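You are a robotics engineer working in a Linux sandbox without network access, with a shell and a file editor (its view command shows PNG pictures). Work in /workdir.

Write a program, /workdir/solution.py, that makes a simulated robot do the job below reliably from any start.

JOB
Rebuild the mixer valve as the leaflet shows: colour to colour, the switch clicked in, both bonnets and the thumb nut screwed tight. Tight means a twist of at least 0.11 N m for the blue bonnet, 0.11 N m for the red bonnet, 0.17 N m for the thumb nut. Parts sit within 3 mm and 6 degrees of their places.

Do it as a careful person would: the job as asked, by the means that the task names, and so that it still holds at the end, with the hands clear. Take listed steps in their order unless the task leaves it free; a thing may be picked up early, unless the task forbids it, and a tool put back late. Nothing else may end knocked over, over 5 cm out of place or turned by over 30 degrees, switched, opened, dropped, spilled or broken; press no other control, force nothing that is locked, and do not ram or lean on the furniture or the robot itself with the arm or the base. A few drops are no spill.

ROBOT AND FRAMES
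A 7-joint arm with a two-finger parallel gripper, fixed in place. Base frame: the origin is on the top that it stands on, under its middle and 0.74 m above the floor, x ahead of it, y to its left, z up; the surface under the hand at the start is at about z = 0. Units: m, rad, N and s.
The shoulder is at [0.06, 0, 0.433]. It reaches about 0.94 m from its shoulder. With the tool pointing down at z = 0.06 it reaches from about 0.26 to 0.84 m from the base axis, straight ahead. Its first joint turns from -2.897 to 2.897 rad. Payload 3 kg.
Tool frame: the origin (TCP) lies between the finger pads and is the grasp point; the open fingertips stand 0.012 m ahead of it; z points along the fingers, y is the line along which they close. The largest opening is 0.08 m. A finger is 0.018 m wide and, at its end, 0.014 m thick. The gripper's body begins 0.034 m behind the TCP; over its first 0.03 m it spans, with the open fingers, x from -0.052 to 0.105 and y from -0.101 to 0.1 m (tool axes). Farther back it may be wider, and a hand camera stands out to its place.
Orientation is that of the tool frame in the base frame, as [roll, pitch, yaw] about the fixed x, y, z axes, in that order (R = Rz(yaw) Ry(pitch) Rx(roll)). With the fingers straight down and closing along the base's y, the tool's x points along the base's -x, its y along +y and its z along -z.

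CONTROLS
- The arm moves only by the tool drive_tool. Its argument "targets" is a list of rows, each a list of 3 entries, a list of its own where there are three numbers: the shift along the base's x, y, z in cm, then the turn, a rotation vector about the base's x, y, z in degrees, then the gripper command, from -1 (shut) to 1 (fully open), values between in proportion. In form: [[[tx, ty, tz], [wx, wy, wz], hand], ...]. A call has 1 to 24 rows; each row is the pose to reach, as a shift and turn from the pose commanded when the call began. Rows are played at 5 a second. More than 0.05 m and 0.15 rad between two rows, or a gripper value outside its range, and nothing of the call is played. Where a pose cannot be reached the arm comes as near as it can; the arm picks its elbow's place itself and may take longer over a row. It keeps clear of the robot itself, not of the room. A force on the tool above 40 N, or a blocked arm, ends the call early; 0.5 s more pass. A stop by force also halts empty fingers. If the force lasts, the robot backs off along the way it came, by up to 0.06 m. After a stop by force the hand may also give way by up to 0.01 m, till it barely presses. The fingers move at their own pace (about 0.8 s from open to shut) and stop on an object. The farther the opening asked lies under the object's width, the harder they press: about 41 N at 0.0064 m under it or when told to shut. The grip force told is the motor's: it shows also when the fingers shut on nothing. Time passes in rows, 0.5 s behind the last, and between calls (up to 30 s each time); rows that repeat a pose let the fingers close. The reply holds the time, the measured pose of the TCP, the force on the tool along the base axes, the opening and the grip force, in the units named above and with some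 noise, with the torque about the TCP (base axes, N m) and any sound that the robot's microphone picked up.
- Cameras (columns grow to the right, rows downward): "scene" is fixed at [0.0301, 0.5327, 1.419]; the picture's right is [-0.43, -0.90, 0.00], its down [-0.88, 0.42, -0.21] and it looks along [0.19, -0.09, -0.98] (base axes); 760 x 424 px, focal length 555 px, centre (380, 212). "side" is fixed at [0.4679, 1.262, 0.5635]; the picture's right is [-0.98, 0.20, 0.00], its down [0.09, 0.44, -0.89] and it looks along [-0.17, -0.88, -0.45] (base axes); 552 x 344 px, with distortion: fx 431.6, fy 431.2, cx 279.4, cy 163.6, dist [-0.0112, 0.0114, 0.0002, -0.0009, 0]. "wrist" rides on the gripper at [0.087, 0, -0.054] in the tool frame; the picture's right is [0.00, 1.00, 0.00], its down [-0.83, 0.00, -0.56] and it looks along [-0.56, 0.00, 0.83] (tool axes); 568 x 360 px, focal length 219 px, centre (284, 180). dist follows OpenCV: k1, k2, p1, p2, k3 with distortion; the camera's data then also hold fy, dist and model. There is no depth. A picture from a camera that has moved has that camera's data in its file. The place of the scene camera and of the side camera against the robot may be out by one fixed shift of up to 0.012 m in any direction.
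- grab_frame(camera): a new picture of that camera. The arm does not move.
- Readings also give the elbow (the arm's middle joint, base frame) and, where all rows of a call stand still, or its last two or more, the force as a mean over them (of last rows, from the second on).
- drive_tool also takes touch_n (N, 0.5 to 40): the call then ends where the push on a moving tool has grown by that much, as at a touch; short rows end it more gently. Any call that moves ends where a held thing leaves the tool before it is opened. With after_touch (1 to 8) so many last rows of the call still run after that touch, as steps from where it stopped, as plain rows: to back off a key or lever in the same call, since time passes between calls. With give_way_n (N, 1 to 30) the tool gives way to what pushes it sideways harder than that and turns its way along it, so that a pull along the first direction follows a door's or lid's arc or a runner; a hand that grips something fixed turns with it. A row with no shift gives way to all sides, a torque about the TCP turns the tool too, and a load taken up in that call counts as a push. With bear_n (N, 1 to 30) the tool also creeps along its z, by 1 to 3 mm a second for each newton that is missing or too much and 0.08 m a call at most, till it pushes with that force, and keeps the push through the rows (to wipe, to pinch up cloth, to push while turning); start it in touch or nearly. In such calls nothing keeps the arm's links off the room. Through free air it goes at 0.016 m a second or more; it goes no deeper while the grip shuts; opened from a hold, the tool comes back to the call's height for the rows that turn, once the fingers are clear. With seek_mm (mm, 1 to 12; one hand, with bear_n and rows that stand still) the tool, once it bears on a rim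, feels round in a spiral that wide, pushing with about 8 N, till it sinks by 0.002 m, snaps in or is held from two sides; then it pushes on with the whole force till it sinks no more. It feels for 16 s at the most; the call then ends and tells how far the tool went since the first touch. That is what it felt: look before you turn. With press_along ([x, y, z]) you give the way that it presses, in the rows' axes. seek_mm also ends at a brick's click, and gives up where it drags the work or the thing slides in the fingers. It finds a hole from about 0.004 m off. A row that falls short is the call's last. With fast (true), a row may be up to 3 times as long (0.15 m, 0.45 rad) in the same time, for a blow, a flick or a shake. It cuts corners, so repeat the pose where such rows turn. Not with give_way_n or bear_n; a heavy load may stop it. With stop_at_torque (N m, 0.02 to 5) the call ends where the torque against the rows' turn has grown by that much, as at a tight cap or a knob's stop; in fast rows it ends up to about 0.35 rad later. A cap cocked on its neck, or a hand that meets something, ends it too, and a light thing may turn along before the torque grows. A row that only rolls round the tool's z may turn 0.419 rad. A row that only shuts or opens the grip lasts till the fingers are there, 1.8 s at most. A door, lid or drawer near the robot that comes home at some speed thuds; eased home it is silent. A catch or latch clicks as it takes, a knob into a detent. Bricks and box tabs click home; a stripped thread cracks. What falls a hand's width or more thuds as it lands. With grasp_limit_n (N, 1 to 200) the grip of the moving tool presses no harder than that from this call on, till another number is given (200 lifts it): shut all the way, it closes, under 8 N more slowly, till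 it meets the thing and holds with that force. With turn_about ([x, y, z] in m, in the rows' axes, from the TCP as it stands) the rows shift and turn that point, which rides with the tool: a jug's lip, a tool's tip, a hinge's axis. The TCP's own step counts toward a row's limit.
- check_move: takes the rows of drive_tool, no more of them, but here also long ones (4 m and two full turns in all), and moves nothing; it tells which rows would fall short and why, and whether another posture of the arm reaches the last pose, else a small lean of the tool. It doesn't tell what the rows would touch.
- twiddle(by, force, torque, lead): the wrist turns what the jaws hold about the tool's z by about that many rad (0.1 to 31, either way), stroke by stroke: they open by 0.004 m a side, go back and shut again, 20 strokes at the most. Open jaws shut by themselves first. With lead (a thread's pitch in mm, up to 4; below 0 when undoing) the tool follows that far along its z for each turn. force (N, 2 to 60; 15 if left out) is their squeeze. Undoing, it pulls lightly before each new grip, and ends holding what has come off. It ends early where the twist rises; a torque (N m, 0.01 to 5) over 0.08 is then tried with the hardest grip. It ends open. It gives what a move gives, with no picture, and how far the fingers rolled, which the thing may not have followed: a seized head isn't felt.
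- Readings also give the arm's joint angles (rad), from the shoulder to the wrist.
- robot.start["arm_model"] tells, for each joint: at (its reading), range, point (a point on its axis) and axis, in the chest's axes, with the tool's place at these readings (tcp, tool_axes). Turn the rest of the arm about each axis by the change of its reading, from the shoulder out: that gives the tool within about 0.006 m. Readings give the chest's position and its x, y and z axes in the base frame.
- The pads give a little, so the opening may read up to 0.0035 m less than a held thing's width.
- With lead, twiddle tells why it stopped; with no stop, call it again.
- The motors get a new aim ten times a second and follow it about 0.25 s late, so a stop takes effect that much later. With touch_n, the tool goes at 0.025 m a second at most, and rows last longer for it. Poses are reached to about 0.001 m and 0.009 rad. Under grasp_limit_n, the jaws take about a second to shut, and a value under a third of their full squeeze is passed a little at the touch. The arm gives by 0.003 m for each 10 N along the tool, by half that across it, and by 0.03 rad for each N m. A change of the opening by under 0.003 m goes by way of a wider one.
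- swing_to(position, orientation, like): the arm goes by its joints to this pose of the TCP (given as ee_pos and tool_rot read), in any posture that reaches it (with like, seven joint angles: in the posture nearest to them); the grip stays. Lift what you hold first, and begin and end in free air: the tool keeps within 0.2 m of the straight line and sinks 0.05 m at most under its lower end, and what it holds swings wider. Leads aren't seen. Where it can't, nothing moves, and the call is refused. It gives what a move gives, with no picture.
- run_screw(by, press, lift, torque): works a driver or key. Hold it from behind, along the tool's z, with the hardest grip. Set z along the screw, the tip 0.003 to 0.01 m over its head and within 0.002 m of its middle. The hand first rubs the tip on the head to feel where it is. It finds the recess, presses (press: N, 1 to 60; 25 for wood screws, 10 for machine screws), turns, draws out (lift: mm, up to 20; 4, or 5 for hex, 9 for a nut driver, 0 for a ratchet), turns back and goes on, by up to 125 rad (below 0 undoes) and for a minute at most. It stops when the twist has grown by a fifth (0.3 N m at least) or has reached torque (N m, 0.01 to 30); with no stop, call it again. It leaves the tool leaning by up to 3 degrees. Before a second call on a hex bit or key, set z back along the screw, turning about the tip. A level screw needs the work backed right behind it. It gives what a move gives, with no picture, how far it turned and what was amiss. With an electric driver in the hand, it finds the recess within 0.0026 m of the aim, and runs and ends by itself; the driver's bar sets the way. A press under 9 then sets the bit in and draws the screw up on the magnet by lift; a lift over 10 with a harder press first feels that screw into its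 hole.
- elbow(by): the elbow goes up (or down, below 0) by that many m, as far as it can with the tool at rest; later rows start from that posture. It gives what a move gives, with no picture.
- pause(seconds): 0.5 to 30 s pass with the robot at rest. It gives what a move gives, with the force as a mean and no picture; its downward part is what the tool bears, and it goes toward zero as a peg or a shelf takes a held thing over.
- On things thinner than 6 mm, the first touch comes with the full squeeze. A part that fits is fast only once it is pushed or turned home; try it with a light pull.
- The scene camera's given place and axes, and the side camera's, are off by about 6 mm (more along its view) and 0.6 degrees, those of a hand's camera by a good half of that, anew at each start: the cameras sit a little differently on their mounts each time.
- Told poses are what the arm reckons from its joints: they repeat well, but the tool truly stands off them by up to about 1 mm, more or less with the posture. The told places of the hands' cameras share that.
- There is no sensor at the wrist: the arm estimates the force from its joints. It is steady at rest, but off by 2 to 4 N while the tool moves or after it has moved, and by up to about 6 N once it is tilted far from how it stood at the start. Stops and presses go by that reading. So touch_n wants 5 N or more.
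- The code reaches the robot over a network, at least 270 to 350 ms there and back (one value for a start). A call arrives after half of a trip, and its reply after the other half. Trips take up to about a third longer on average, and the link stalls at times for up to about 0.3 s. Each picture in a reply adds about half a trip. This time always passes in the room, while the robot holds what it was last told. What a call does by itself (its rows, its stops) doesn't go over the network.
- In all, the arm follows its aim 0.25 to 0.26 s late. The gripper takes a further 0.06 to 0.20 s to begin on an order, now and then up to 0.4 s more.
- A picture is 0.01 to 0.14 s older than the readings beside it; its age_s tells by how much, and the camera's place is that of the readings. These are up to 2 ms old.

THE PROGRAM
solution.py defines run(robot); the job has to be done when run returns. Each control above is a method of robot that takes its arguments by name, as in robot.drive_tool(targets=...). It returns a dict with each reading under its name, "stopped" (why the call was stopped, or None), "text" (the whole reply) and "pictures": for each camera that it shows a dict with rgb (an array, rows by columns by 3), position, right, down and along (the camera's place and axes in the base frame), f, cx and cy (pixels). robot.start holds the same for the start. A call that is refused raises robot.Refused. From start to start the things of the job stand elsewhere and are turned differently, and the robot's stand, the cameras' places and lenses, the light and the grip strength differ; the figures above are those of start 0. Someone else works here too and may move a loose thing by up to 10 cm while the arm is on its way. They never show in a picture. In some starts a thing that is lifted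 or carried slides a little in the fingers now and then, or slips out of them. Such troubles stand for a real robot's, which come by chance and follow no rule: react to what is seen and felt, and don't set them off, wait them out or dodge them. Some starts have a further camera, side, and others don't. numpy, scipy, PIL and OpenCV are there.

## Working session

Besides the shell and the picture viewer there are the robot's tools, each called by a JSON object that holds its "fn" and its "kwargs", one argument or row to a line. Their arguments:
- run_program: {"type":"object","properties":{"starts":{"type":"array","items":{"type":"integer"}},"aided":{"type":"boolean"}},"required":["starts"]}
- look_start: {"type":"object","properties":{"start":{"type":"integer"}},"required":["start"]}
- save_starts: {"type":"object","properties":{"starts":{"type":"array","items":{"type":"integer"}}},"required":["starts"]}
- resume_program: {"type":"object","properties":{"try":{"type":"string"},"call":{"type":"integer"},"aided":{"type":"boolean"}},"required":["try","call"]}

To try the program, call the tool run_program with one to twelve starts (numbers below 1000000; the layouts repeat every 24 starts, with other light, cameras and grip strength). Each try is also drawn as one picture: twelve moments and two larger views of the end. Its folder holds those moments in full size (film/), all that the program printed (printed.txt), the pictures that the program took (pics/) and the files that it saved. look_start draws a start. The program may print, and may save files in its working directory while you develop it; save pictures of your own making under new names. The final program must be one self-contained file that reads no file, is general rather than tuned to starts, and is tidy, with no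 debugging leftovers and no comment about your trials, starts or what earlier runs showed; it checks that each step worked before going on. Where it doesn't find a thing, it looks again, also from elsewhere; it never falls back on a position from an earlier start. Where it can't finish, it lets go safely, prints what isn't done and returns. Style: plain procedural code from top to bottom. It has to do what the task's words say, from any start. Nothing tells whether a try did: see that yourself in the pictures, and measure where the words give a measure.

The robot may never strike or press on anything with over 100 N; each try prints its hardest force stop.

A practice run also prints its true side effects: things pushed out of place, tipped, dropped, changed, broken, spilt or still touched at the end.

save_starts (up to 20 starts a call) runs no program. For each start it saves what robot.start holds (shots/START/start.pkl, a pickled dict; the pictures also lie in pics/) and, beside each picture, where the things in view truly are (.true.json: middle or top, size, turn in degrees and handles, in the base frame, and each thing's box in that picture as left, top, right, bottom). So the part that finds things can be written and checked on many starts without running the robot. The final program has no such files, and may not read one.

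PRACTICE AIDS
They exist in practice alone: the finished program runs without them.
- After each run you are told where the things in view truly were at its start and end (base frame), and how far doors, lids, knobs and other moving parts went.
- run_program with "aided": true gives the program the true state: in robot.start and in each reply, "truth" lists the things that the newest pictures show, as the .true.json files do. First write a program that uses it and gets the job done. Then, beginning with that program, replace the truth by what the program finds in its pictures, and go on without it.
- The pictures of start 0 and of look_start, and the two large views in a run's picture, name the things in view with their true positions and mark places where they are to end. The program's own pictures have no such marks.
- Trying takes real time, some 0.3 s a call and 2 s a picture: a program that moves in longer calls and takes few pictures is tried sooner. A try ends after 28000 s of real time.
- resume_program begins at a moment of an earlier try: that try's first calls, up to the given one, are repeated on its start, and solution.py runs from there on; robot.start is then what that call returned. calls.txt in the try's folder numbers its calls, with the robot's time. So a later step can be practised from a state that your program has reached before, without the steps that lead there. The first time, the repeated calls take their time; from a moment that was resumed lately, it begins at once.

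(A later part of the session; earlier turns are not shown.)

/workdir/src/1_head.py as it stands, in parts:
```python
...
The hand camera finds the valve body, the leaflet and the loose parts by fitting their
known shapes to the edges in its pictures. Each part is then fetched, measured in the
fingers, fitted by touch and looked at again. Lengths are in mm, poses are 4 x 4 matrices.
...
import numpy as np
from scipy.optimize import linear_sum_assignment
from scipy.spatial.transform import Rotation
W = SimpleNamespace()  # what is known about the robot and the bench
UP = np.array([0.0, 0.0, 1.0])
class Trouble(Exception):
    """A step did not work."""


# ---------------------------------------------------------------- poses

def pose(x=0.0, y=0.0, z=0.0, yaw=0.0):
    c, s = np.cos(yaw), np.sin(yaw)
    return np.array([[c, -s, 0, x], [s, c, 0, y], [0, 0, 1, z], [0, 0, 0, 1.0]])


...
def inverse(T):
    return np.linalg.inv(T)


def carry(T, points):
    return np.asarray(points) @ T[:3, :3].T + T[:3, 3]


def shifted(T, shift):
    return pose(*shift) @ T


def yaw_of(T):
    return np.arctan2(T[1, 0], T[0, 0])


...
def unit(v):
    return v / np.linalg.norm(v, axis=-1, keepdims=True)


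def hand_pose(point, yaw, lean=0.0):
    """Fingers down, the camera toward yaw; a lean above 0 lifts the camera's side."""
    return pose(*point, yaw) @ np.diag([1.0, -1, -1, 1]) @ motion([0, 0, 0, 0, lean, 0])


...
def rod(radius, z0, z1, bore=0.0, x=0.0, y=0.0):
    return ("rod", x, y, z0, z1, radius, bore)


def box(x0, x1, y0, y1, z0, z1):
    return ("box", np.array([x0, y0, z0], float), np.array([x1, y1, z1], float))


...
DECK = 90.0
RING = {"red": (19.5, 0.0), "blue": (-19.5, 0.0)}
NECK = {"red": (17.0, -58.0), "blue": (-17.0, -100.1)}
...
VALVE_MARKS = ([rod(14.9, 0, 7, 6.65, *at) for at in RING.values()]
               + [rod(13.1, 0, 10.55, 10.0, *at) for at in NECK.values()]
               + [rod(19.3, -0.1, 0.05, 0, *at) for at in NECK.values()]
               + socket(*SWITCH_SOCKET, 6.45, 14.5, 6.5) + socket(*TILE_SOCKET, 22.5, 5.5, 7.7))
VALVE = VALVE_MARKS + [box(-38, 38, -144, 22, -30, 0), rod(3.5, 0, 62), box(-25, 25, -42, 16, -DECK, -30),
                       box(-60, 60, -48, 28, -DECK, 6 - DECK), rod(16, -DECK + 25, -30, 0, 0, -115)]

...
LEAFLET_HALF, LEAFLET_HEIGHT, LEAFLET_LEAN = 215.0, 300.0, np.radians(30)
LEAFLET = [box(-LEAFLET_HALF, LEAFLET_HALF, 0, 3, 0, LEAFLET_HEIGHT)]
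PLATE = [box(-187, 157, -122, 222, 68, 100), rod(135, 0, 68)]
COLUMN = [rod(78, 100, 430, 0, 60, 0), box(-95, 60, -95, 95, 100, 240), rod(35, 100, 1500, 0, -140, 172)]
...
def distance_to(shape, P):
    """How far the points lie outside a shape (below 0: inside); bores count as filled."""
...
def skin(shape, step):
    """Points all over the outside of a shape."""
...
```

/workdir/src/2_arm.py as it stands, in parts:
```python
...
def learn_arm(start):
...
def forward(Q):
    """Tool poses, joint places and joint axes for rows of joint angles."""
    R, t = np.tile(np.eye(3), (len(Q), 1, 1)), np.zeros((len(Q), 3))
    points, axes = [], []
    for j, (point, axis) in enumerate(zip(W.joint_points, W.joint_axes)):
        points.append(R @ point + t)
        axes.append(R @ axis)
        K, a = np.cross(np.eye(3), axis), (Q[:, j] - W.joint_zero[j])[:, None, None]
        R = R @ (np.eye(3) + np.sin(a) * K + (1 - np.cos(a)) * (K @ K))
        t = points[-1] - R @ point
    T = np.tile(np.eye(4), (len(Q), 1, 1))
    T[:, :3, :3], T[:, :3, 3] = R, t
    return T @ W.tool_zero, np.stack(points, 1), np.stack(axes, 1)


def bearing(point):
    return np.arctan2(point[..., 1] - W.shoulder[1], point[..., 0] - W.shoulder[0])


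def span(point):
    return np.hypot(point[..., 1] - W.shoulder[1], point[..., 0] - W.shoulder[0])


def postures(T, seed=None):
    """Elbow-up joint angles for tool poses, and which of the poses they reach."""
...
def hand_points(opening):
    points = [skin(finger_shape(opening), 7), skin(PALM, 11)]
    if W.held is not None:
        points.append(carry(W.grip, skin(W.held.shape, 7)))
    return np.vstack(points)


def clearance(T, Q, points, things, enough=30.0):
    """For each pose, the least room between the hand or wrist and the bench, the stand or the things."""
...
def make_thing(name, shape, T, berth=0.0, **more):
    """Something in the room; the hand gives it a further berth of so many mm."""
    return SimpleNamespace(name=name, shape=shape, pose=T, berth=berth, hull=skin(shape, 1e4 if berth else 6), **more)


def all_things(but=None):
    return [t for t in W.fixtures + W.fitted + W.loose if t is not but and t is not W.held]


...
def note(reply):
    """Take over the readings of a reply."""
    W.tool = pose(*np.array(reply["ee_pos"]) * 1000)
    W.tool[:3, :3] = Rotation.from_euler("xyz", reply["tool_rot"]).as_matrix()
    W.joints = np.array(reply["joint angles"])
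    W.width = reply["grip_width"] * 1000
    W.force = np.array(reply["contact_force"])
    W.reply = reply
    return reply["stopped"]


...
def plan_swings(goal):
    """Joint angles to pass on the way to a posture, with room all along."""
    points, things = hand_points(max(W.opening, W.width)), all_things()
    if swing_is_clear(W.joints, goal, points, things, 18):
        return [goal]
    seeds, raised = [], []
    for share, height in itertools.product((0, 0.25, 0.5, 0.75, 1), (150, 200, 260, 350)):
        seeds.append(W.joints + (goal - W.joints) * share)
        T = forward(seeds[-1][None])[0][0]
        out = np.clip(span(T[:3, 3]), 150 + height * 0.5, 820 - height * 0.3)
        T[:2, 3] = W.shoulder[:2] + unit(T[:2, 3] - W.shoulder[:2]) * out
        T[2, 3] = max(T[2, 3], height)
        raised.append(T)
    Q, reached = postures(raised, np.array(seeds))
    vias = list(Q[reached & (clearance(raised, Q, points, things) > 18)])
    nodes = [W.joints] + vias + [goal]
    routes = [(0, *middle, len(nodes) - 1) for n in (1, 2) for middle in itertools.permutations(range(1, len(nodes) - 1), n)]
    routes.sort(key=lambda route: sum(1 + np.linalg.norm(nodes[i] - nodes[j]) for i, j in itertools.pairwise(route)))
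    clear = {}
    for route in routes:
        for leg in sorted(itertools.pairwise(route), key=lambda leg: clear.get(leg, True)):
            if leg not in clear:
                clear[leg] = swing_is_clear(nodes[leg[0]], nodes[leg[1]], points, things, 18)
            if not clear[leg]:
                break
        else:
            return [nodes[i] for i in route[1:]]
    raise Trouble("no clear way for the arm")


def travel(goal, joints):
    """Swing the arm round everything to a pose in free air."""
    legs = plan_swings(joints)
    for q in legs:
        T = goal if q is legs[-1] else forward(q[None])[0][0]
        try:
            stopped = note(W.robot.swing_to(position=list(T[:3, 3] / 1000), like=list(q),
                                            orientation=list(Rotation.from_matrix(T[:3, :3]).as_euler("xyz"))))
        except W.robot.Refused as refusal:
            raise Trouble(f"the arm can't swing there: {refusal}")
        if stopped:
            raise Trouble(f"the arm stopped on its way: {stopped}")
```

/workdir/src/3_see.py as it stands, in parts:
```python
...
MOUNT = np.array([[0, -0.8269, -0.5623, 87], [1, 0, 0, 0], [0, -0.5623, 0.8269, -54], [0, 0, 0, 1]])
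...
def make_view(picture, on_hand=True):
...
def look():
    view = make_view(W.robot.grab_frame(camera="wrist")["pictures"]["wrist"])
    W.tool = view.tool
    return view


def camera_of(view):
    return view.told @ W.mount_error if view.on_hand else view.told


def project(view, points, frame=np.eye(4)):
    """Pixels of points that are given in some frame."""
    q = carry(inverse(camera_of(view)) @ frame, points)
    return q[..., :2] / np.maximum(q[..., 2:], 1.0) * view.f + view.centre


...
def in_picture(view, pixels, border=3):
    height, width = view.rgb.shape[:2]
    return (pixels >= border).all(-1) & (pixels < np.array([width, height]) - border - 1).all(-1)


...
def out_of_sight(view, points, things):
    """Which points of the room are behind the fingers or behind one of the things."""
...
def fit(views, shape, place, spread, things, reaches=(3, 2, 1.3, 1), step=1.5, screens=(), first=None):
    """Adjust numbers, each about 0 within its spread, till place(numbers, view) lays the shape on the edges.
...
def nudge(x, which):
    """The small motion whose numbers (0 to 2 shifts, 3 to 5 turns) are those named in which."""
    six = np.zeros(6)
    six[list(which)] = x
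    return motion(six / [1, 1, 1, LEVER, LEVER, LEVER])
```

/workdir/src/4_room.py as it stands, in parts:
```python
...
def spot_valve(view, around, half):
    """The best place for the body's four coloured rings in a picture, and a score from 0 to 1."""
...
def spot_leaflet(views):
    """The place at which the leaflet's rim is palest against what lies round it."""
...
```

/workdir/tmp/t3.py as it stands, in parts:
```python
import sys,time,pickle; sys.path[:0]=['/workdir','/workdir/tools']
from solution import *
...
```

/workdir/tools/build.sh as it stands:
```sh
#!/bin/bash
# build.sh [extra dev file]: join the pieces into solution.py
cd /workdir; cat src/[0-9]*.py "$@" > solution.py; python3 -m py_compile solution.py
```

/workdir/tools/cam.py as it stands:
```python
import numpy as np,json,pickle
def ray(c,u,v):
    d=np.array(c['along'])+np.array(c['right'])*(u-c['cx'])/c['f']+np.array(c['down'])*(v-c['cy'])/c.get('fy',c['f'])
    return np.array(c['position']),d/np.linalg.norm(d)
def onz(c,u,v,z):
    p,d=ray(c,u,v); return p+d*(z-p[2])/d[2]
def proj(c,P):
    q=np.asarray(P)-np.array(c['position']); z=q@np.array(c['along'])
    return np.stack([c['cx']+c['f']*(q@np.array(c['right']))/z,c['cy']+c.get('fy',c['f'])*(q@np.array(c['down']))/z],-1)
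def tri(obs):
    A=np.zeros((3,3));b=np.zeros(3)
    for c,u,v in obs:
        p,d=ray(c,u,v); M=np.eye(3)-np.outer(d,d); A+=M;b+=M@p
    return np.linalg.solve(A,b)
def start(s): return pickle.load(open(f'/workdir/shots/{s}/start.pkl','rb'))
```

View /workdir/tmp/a.png

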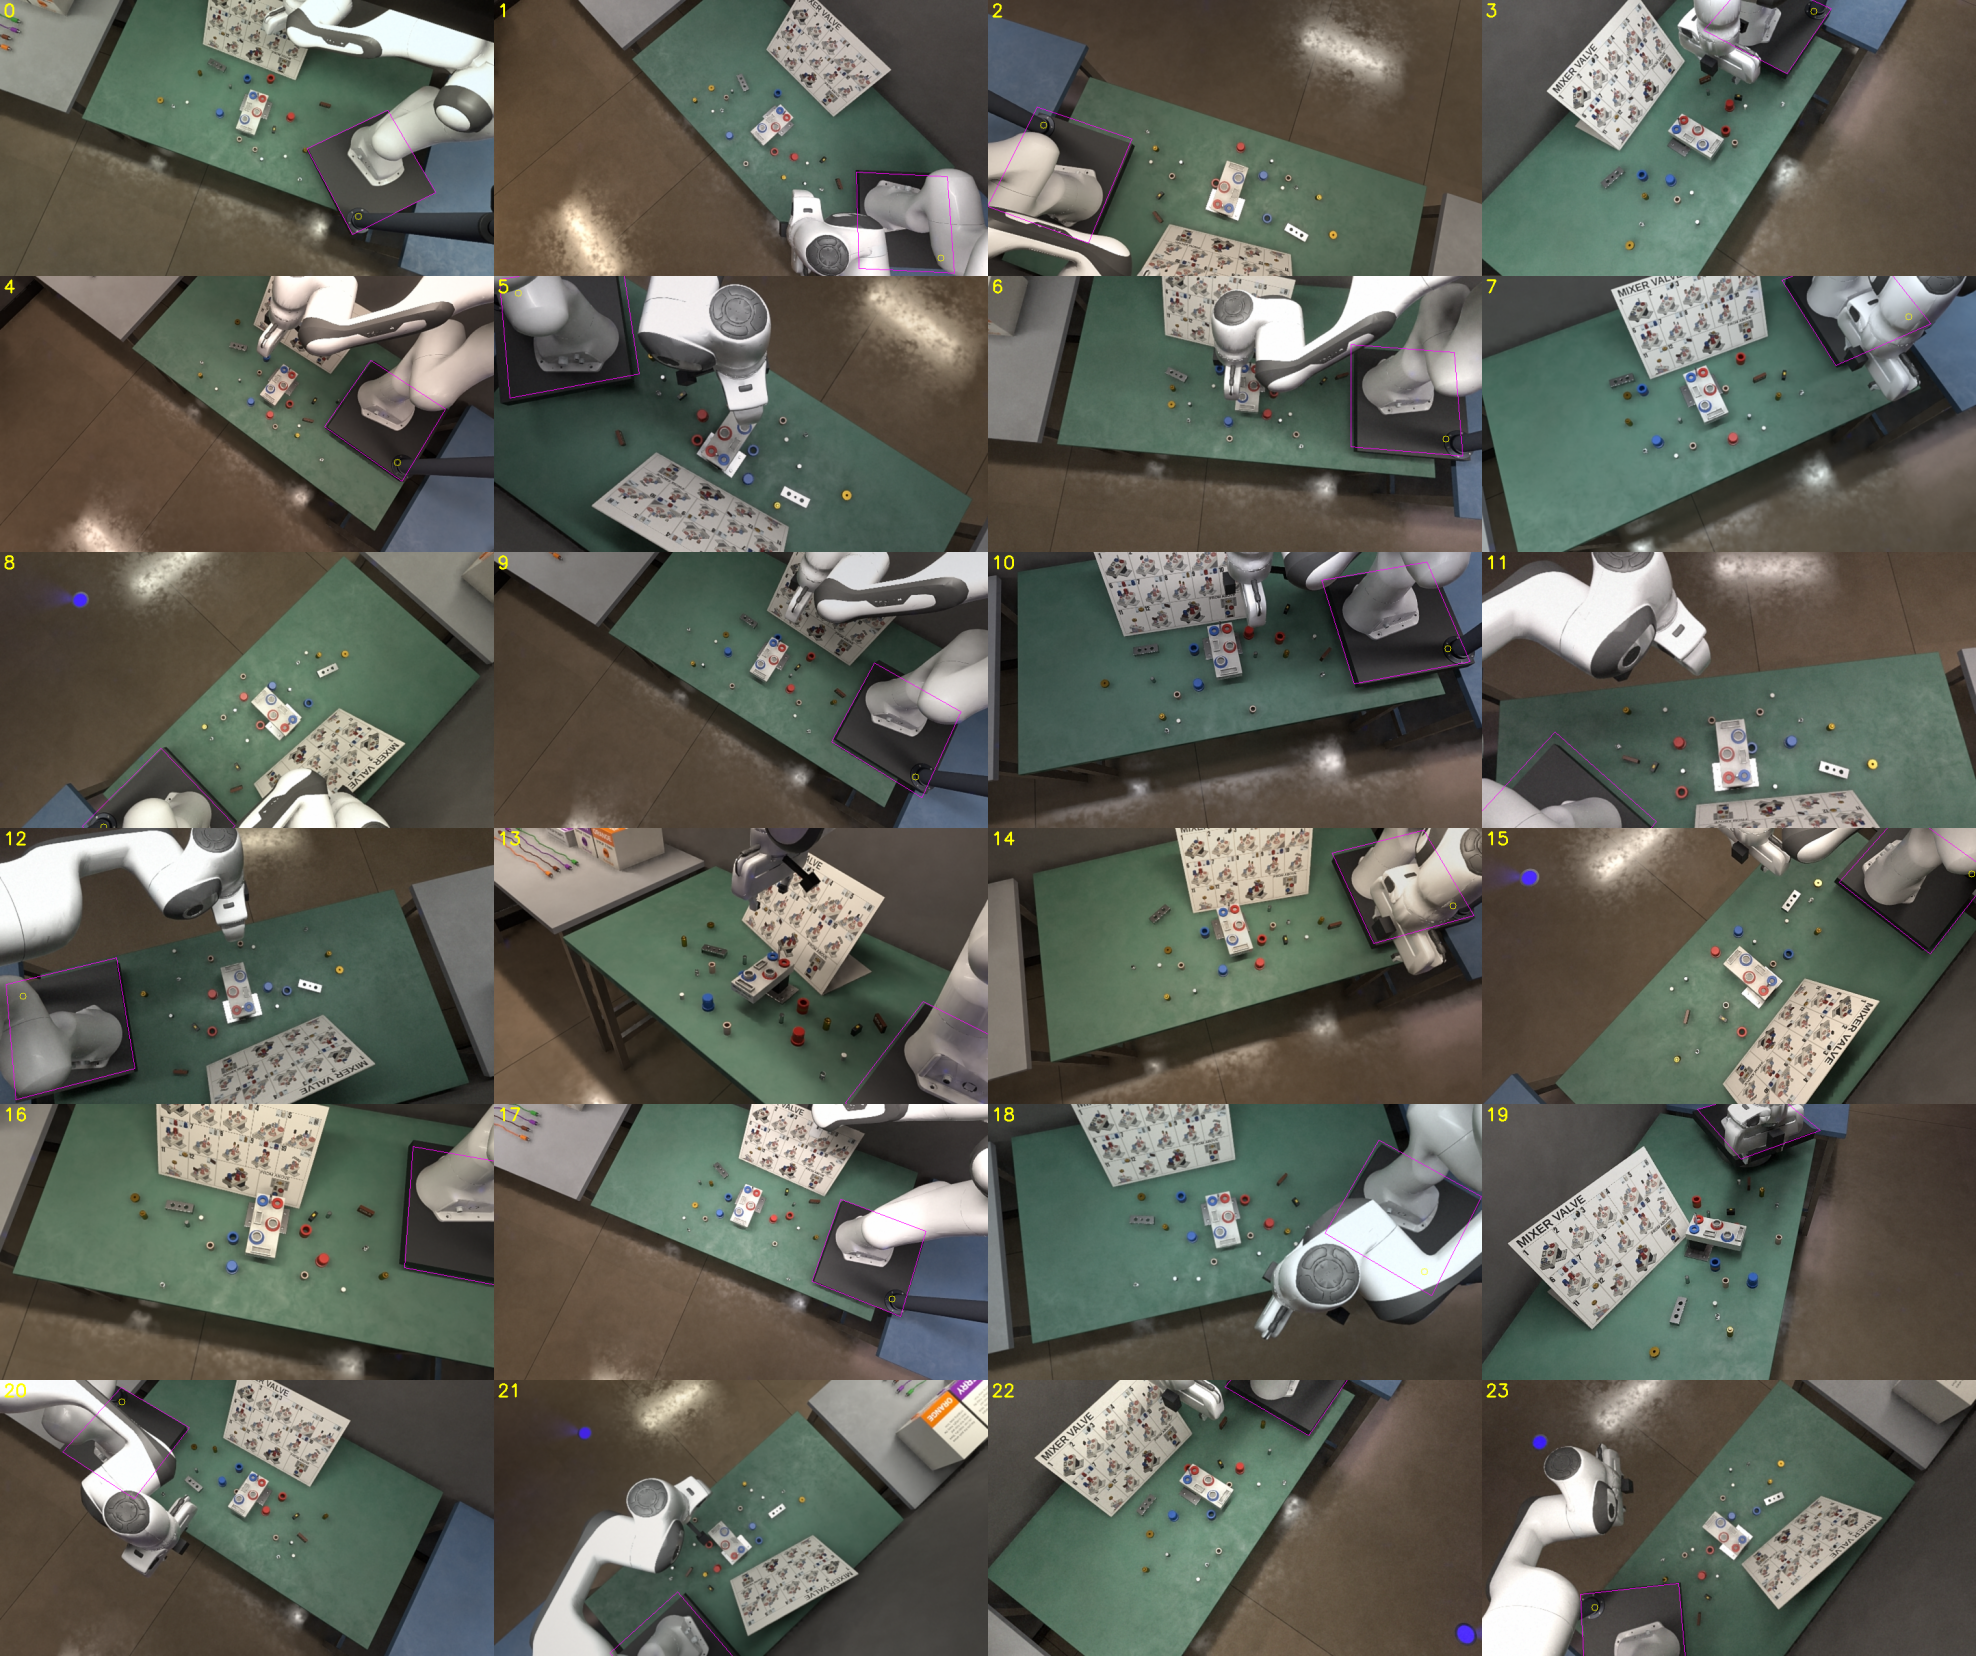

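```bash
cd /workdir; cat >> src/4_room.py <<'E'
def aim(point, yaw, lean, distance, ray=(0.0, -0.15)):
    """The tool pose from which the hand camera has a point at that distance, along a ray of its picture."""
    T = hand_pose((0, 0, 0), yaw, lean)
    return shifted(T, point - carry(T @ MOUNT, unit(np.r_[ray, 1]) * distance))


def look_from(choices):
    """Take a picture from the first of the poses that the arm can get to."""
    Q, reached = postures(choices)
    free = clearance(choices, Q, hand_points(W.opening), all_things()) > 15
    for T, q in zip(np.array(choices)[reached & free], Q[reached & free]):
        try:
            travel(T, q)
        except NoWay:
            continue
        return look()
    raise NoWay("no place to look from")


def place_leaflet(views):
    T, score = spot_leaflet(views)
    if score < 0.06:
        return False
    behind = carry(inverse(W.valve.pose) @ T, skin(LEAFLET, 1e4))[:, 1].max() + 30
    W.leaflet = make_thing("leaflet", LEAFLET, T, 10)
    W.fixtures = [W.valve, W.leaflet, make_thing("wall", [box(-900, 900, behind, behind + 300, -90, 900)], W.valve.pose, 5)]
    return True


def find_valve():
    """Find the body roughly, in the start's pictures or else by looking round from high up."""
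    views = [make_view(picture, name == "wrist") for name, picture in W.robot.start["pictures"].items()]
    for heading in (0.0, 0.8, -0.8, 1.6, -1.6):
        T, score = max((spot_valve(view, (400, 0), 750) for view in views), key=lambda found: found[1])
        if score > 0.25:
            W.valve = make_thing("valve", VALVE, T)
            W.fixtures = [W.valve]
            place_leaflet(views)
            return views
        above = W.shoulder * [1, 1, 0] + carry(pose(yaw=heading), [420, 0, 400])
        views = [look_from([hand_pose(above, heading + np.pi, 0.4)]),
                 make_view(W.robot.grab_frame(camera="scene")["pictures"]["scene"], False)]
    raise Trouble("the valve body is not to be seen")


def measure_valve(earlier):
    """Look at the body from all round, to learn its exact place and how the hand camera truly sits."""
    middle, facing = carry(W.valve.pose, [0, -60, 0]), yaw_of(W.valve.pose) - np.pi / 2
    views = [look_from([aim(middle, facing + turn, 0.1, 330, (0, -0.45)) for turn in (0, 0.5, -0.5, 1, -1)])]
    T, score = spot_valve(views[0], middle, 160)
    if score < 0.2:
        raise Trouble("the valve body is not to be seen from above")
    W.valve.pose, middle = T, carry(T, [0, -60, 0])
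    if not place_leaflet(views + earlier[:1]):
        raise Trouble("the leaflet is not to be seen")
    for turn, lean, distance, ray in ((-1.6, 0, 185, (0.3, -0.2)), (-1.2, 0.5, 190, (-0.25, -0.1)), (0, 0, 180, (-0.3, -0.2)),
                                      (1.5, 0, 175, (0, -0.1)), (2.1, 0.45, 200, (0.2, 0)), (3.0, 0, 185, (0.1, -0.3))):
        yaw = bearing(middle) + np.pi + turn
        views.append(look_from([aim(middle, yaw, lean * k, distance + more, ray) for k, more in ((1, 0), (1, 30), (0.5, 50), (0, 90))]))

    def place(x, view):
        camera = camera_of(view)
        return camera @ inverse(nudge(x[4:], range(6))) @ inverse(camera) @ W.valve.pose @ nudge(x[:4], (0, 1, 2, 5))

    marks = np.array([(*at, 3) for at in (*RING.values(), *NECK.values())])
    spotted = [project(view, marks, spot_valve(view, middle, 130)[0]) for view in views]
    spread = np.array([10, 10, 1, 5, 3, 3, 4, 0.5, 0.5, 0.5])
    first = least_squares(lambda x: np.r_[np.ravel([project(v, marks, place(x, v)) for v in views]) - np.ravel(spotted), x / spread],
                          np.zeros(10), loss="soft_l1").x
    x, match = fit(views, VALVE_MARKS + VALVE_BLOCK, place, spread, [], (3, 2, 1.5, 1, 1), 2.0, VALVE_STUD, first)
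    W.valve.pose = W.valve.pose @ nudge(x[:4], (0, 1, 2, 5))
    W.mount_error = W.mount_error @ nudge(x[4:], range(6))
    print("DEV valve", W.valve.pose[:3, 3].round(2), np.degrees(yaw_of(W.valve.pose)).round(2), first[4:].round(2), x[4:].round(2), match)
    if match < 0.25:
        raise Trouble("the valve body does not fit its pictures")
    return views


E
cat > src/5_survey.py <<'E'
# ---------------------------------------------------------------- finding the parts

def bench_cells(around, half_x, half_y, step):
    """Points of the bench, in a box along the valve's axes, at which a part may stand within reach."""
    grid = np.stack(np.meshgrid(np.arange(-half_x, half_x + 1, step), np.arange(-half_y, half_y + 1, step), [10]), -1)
    cells = carry(pose(*around[:2], 0, yaw_of(W.valve.pose)), grid.reshape(-1, 3))
    x, y, _ = carry(inverse(W.leaflet.pose), cells).T
    taken = (np.abs(x) < LEAFLET_HALF) & (y > 0)
    for thing in W.stand[:1] + W.fixtures:
        taken |= distance_to(thing.shape, carry(inverse(thing.pose), cells * [1, 1, 0] + UP * 70)) < 0
    return cells[~taken & (span(cells) < 900)]


def worth(view, cells):
    """How well a view shows the cells, from 0 to 1."""
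    camera = camera_of(view)
    depth = np.maximum(carry(inverse(camera), cells)[:, 2], 1)
    value = np.clip(view.f / depth * 3 - 1.3, 0, 1) * np.clip(unit(camera[:3, 3] - cells)[:, 2] * 5 - 2.4, 0, 1)
    value *= in_picture(view, project(view, cells), 18)
    value[value > 0] *= ~out_of_sight(view, cells[value > 0], W.stand + W.fixtures)
    return value


def survey(cells, times=2.0, distances=(280,), most=10):
    """Take pictures that together show each cell well, so many times over."""
    spots = [cells[0]]
    while (gaps := np.linalg.norm(cells[:, None] - spots, axis=2).min(1)).max() > 105:
        spots.append(cells[gaps.argmax()])
    T = np.array([aim(spot, bearing(spot) + np.pi + turn, lean, distance) for spot in spots + [cells.mean(0)] for distance in distances
                  for turn in (-1.6, -0.8, 0, 0.8, 1.6, 2.4, 3.2) for lean in (0.1, 0.55)])
    Q, reached = postures(T)
    T, Q = T[reached], Q[reached]
    free = clearance(T, Q, hand_points(W.opening), all_things()) > 25
    free &= T[:, 2, 3] > 80
    T, Q = T[free], Q[free]
    shown = np.array([worth(SimpleNamespace(**{**vars(W.view), "tool": t, "told": t @ MOUNT}), cells) for t in T])
    wanted, chosen = np.full(len(cells), times), []
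    while len(T) and len(chosen) < most:
        gain = np.minimum(shown, wanted) @ (0.3 + (wanted > times - 0.5))
        if gain.max() < 0.006 * len(cells) + 0.1:
            break
        chosen.append(gain.argmax())
        wanted = np.maximum(wanted - shown[chosen[-1]], 0)
        shown[np.linalg.norm((T @ MOUNT)[:, :3, 3] - (T[chosen[-1]] @ MOUNT)[:3, 3], axis=1) < 70] *= 0.1
    views = []
    while chosen:
        k = chosen.pop(np.abs((Q[chosen] - W.joints) * [2, 2, 1, 1, 1, 1, 1]).sum(1).argmin())
        try:
            travel(T[k], Q[k])
        except NoWay:
            continue
        views.append(look())
    return views


E
python3 - <<'E'
import re
p='/workdir/src/1_head.py'; s=open(p).read()
s=s.replace('import linear_sum_assignment','import least_squares, linear_sum_assignment')
s=s.replace('''    """A step did not work."""
''','''    """A step did not work."""


class NoWay(Trouble):
    """The arm can't get there; nothing has moved."""
''')
s=s.replace('''VALVE = VALVE_MARKS + [box(-38, 38, -144, 22, -30, 0), rod(3.5, 0, 62), box(-25, 25, -42, 16, -DECK, -30),
                       box(-60, 60, -48, 28, -DECK, 6 - DECK), rod(16, -DECK + 25, -30, 0, 0, -115)]''','''VALVE_BLOCK, VALVE_STUD = [box(-38, 38, -144, 22, -30, 0)], [rod(3.5, 0, 62)]
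VALVE = VALVE_MARKS + VALVE_BLOCK + VALVE_STUD + [
    box(-25, 25, -42, 16, -DECK, -30), box(-60, 60, -48, 28, -DECK, 6 - DECK), rod(16, -DECK + 25, -30, 0, 0, -115)]''')
open(p,'w').write(s)
p='/workdir/src/2_arm.py'; s=open(p).read()
s=s.replace('raise Trouble("no clear way for the arm")','raise NoWay("no clear way for the arm")').replace('''raise Trouble(f"the arm can't swing there''','''raise NoWay(f"the arm can't swing there''')
open(p,'w').write(s)
p='/workdir/src/3_see.py'; s=open(p).read()
s=s.replace('''    view = make_view(W.robot.grab_frame(camera="wrist")["pictures"]["wrist"])
    W.tool = view.tool
    return view''','''    W.view = make_view(W.robot.grab_frame(camera="wrist")["pictures"]["wrist"])
    W.tool = W.view.tool
    return W.view''')
open(p,'w').write(s)
E
cat > src/9_run.py <<'E'
def begin(robot):
    W.robot, W.mount_error, W.opening, W.held = robot, np.eye(4), 80.0, None
    W.stand = [make_thing("plate", PLATE, np.eye(4), 2), make_thing("column", COLUMN, np.eye(4), 2)]
    W.fixtures, W.fitted, W.loose = [], [], []
    learn_arm(robot.start)
    note(robot.start)


E
mkdir -p dev; cat > tools/rec.py <<'E'
import time,pickle
class Rec:
    """dev wrapper: logs calls and truth"""
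    def __init__(s,robot):
        s.r=robot; s.start=robot.start; s.Refused=robot.Refused; s.log=[]; s.truth=[robot.start.get('truth')]; s.t0=time.time(); s.n=0; s.verbose=False
    def __getattr__(s,name):
        f=getattr(s.r,name)
        def call(**kw):
            t=time.time(); s.n+=1; r=f(**kw)
            if name=='grab_frame': s.truth.append(r.get('truth'))
            s.log.append((name,kw,{k:v for k,v in r.items() if k!='pictures'},time.time()-t))
            if s.verbose and name!='grab_frame': print('   #%d'%s.n,name,{k:v for k,v in kw.items() if k not in('targets','like','position','orientation')},'|',r.get('stopped'),r.get('contact_force'),r.get('grip_width'))
            return r
        return call
def slim(v):
    import copy,numpy as np
    v=copy.copy(v); v.rgb=v.rgb.astype(np.float16); return v
E
cat > dev/survey.py <<'E'
def run(robot):
    import sys,time,pickle; sys.path.insert(0,'/workdir/tools')
    from rec import Rec,slim
    robot=Rec(robot); begin(robot); t=time.time()
    first=find_valve(); print(time.time()-t)
    cal=measure_valve(first); print(time.time()-t)
    cells=bench_cells(carry(W.valve.pose,[0,-70,0]),420,260,30)
    views=survey(cells); print(time.time()-t,len(views),W.reply['time_s'])
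    pickle.dump(dict(cal=[slim(v) for v in cal],views=[slim(v) for v in views],truth=robot.truth,mount=W.mount_error,valve=W.valve.pose,leaflet=W.leaflet.pose,cells=cells,
        start={k:v for k,v in robot.start.items() if k!='pictures'}),open('survey.pkl','wb'))
    for n in set(l[0] for l in robot.log): print(n,sum(l[0]==n for l in robot.log),sum(l[3] for l in robot.log if l[0]==n))
E
tools/build.sh dev/survey.py
cat > tools/fake.py <<'E'
"""kinematic stand-in for planner tests"""
import sys,pickle; sys.path[:0]=['/workdir','/workdir/tools']
import solution as S
from solution import *
from cam import start
np.set_printoptions(precision=2,suppress=True,linewidth=170)
LAY=pickle.load(open('/workdir/tmp/layouts.pkl','rb'))
class Fake:
    class Refused(Exception): pass
    def __init__(s,n): s.start=start(n); s.q=np.array(s.start['joint angles']); s.swings=0; s.path=0
    def reply(s):
        T=forward(s.q[None])[0][0]
        return {'ee_pos':T[:3,3]/1000,'tool_rot':Rotation.from_matrix(T[:3,:3]).as_euler('xyz'),'joint angles':s.q,'grip_width':W.opening/1000,'contact_force':[0,0,0],'stopped':None,'text':''}
    def swing_to(s,position,orientation,like):
        s.path+=np.abs(np.array(like)-s.q).max(); s.q=np.array(like); s.swings+=1; return s.reply()
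    def grab_frame(s,camera):
        C=forward(s.q[None])[0][0]@MOUNT; p=dict(s.start['pictures']['wrist']); p.update(position=C[:3,3]/1000,right=C[:3,0],down=C[:3,1],along=C[:3,2]); return {'pictures':{'wrist':p}}
def setup(n):
    r=Fake(n); begin(r); T,Lf=LAY[n]; W.valve=make_thing('valve',VALVE,T)
    old=S.spot_leaflet; S.spot_leaflet=lambda v:(Lf,1); place_leaflet([]); S.spot_leaflet=old; look(); return r
E
cat > tmp/t4.py <<'E'
import sys; sys.path.insert(0,'/workdir/tools')
from fake import *
import time
for n in range(0,24,2):
    r=setup(n); t=time.time(); middle=carry(W.valve.pose,[0,-60,0])
    for turn, lean, distance, ray in ((-1.6, 0, 185, (0.3, -0.2)), (-1.2, 0.5, 190, (-0.25, -0.1)), (0, 0, 180, (-0.3, -0.2)),(1.5, 0, 175, (0, -0.1)), (2.1, 0.45, 200, (0.2, 0)), (3.0, 0, 185, (0.1, -0.3))):
        yaw = bearing(middle) + np.pi + turn
        look_from([aim(middle, yaw, lean * k, distance + more, ray) for k, more in ((1, 0), (1, 30), (0.5, 50), (0, 90))])
    s0=r.swings; t1=time.time()-t
    cells=bench_cells(carry(W.valve.pose,[0,-70,0]),420,260,30)
    v=survey(cells); cov=sum(worth(x,cells) for x in v)
    print(n,s0,r.swings-s0,len(v),len(cells),(cov<.5).sum(),(cov<1.5).sum(),'%.1f %.1f'%(t1,time.time()-t),r.path)
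E
python3 tmp/t4.py
```

```text
0 7 8 8 448 0 13 0.3 0.8 13.862158054480375
2 6 8 8 423 0 3 0.2 0.6 15.327323580785855
4 6 8 8 419 0 7 0.2 0.6 15.14902383052003
6 7 9 9 428 0 9 0.2 0.6 15.526687410344639
8 7 9 9 418 1 14 0.2 0.6 18.811839597982154
10 6 9 8 409 0 16 0.2 0.6 16.495319566827774
12 7 8 8 430 0 8 0.2 0.6 14.367899018446975
14 6 8 8 416 0 8 0.2 0.6 15.249481464052597
16 6 8 8 406 0 5 0.2 0.6 14.908438435594615
18 7 9 9 432 0 5 0.3 0.8 13.943475130457331
20 6 8 8 441 0 4 0.2 0.6 14.131707375392944
22 6 10 9 450 0 8 0.2 0.7 18.097304233583607
```

```bash
cd /workdir; python3 -c "
from solution import *
print((hand_pose((0,0,0),0,0.5)@MOUNT).round(2)); print((hand_pose((0,0,0),0,0)@MOUNT).round(2))"
```

```text
[[ 0.   -1.   -0.1  50.46]
 [-1.    0.    0.    0.  ]
 [ 0.    0.1  -1.   89.1 ]
 [ 0.    0.    0.    1.  ]]
[[ 0.   -0.83 -0.56 87.  ]
 [-1.    0.    0.    0.  ]
 [ 0.    0.56 -0.83 54.  ]
 [ 0.    0.    0.    1.  ]]
```

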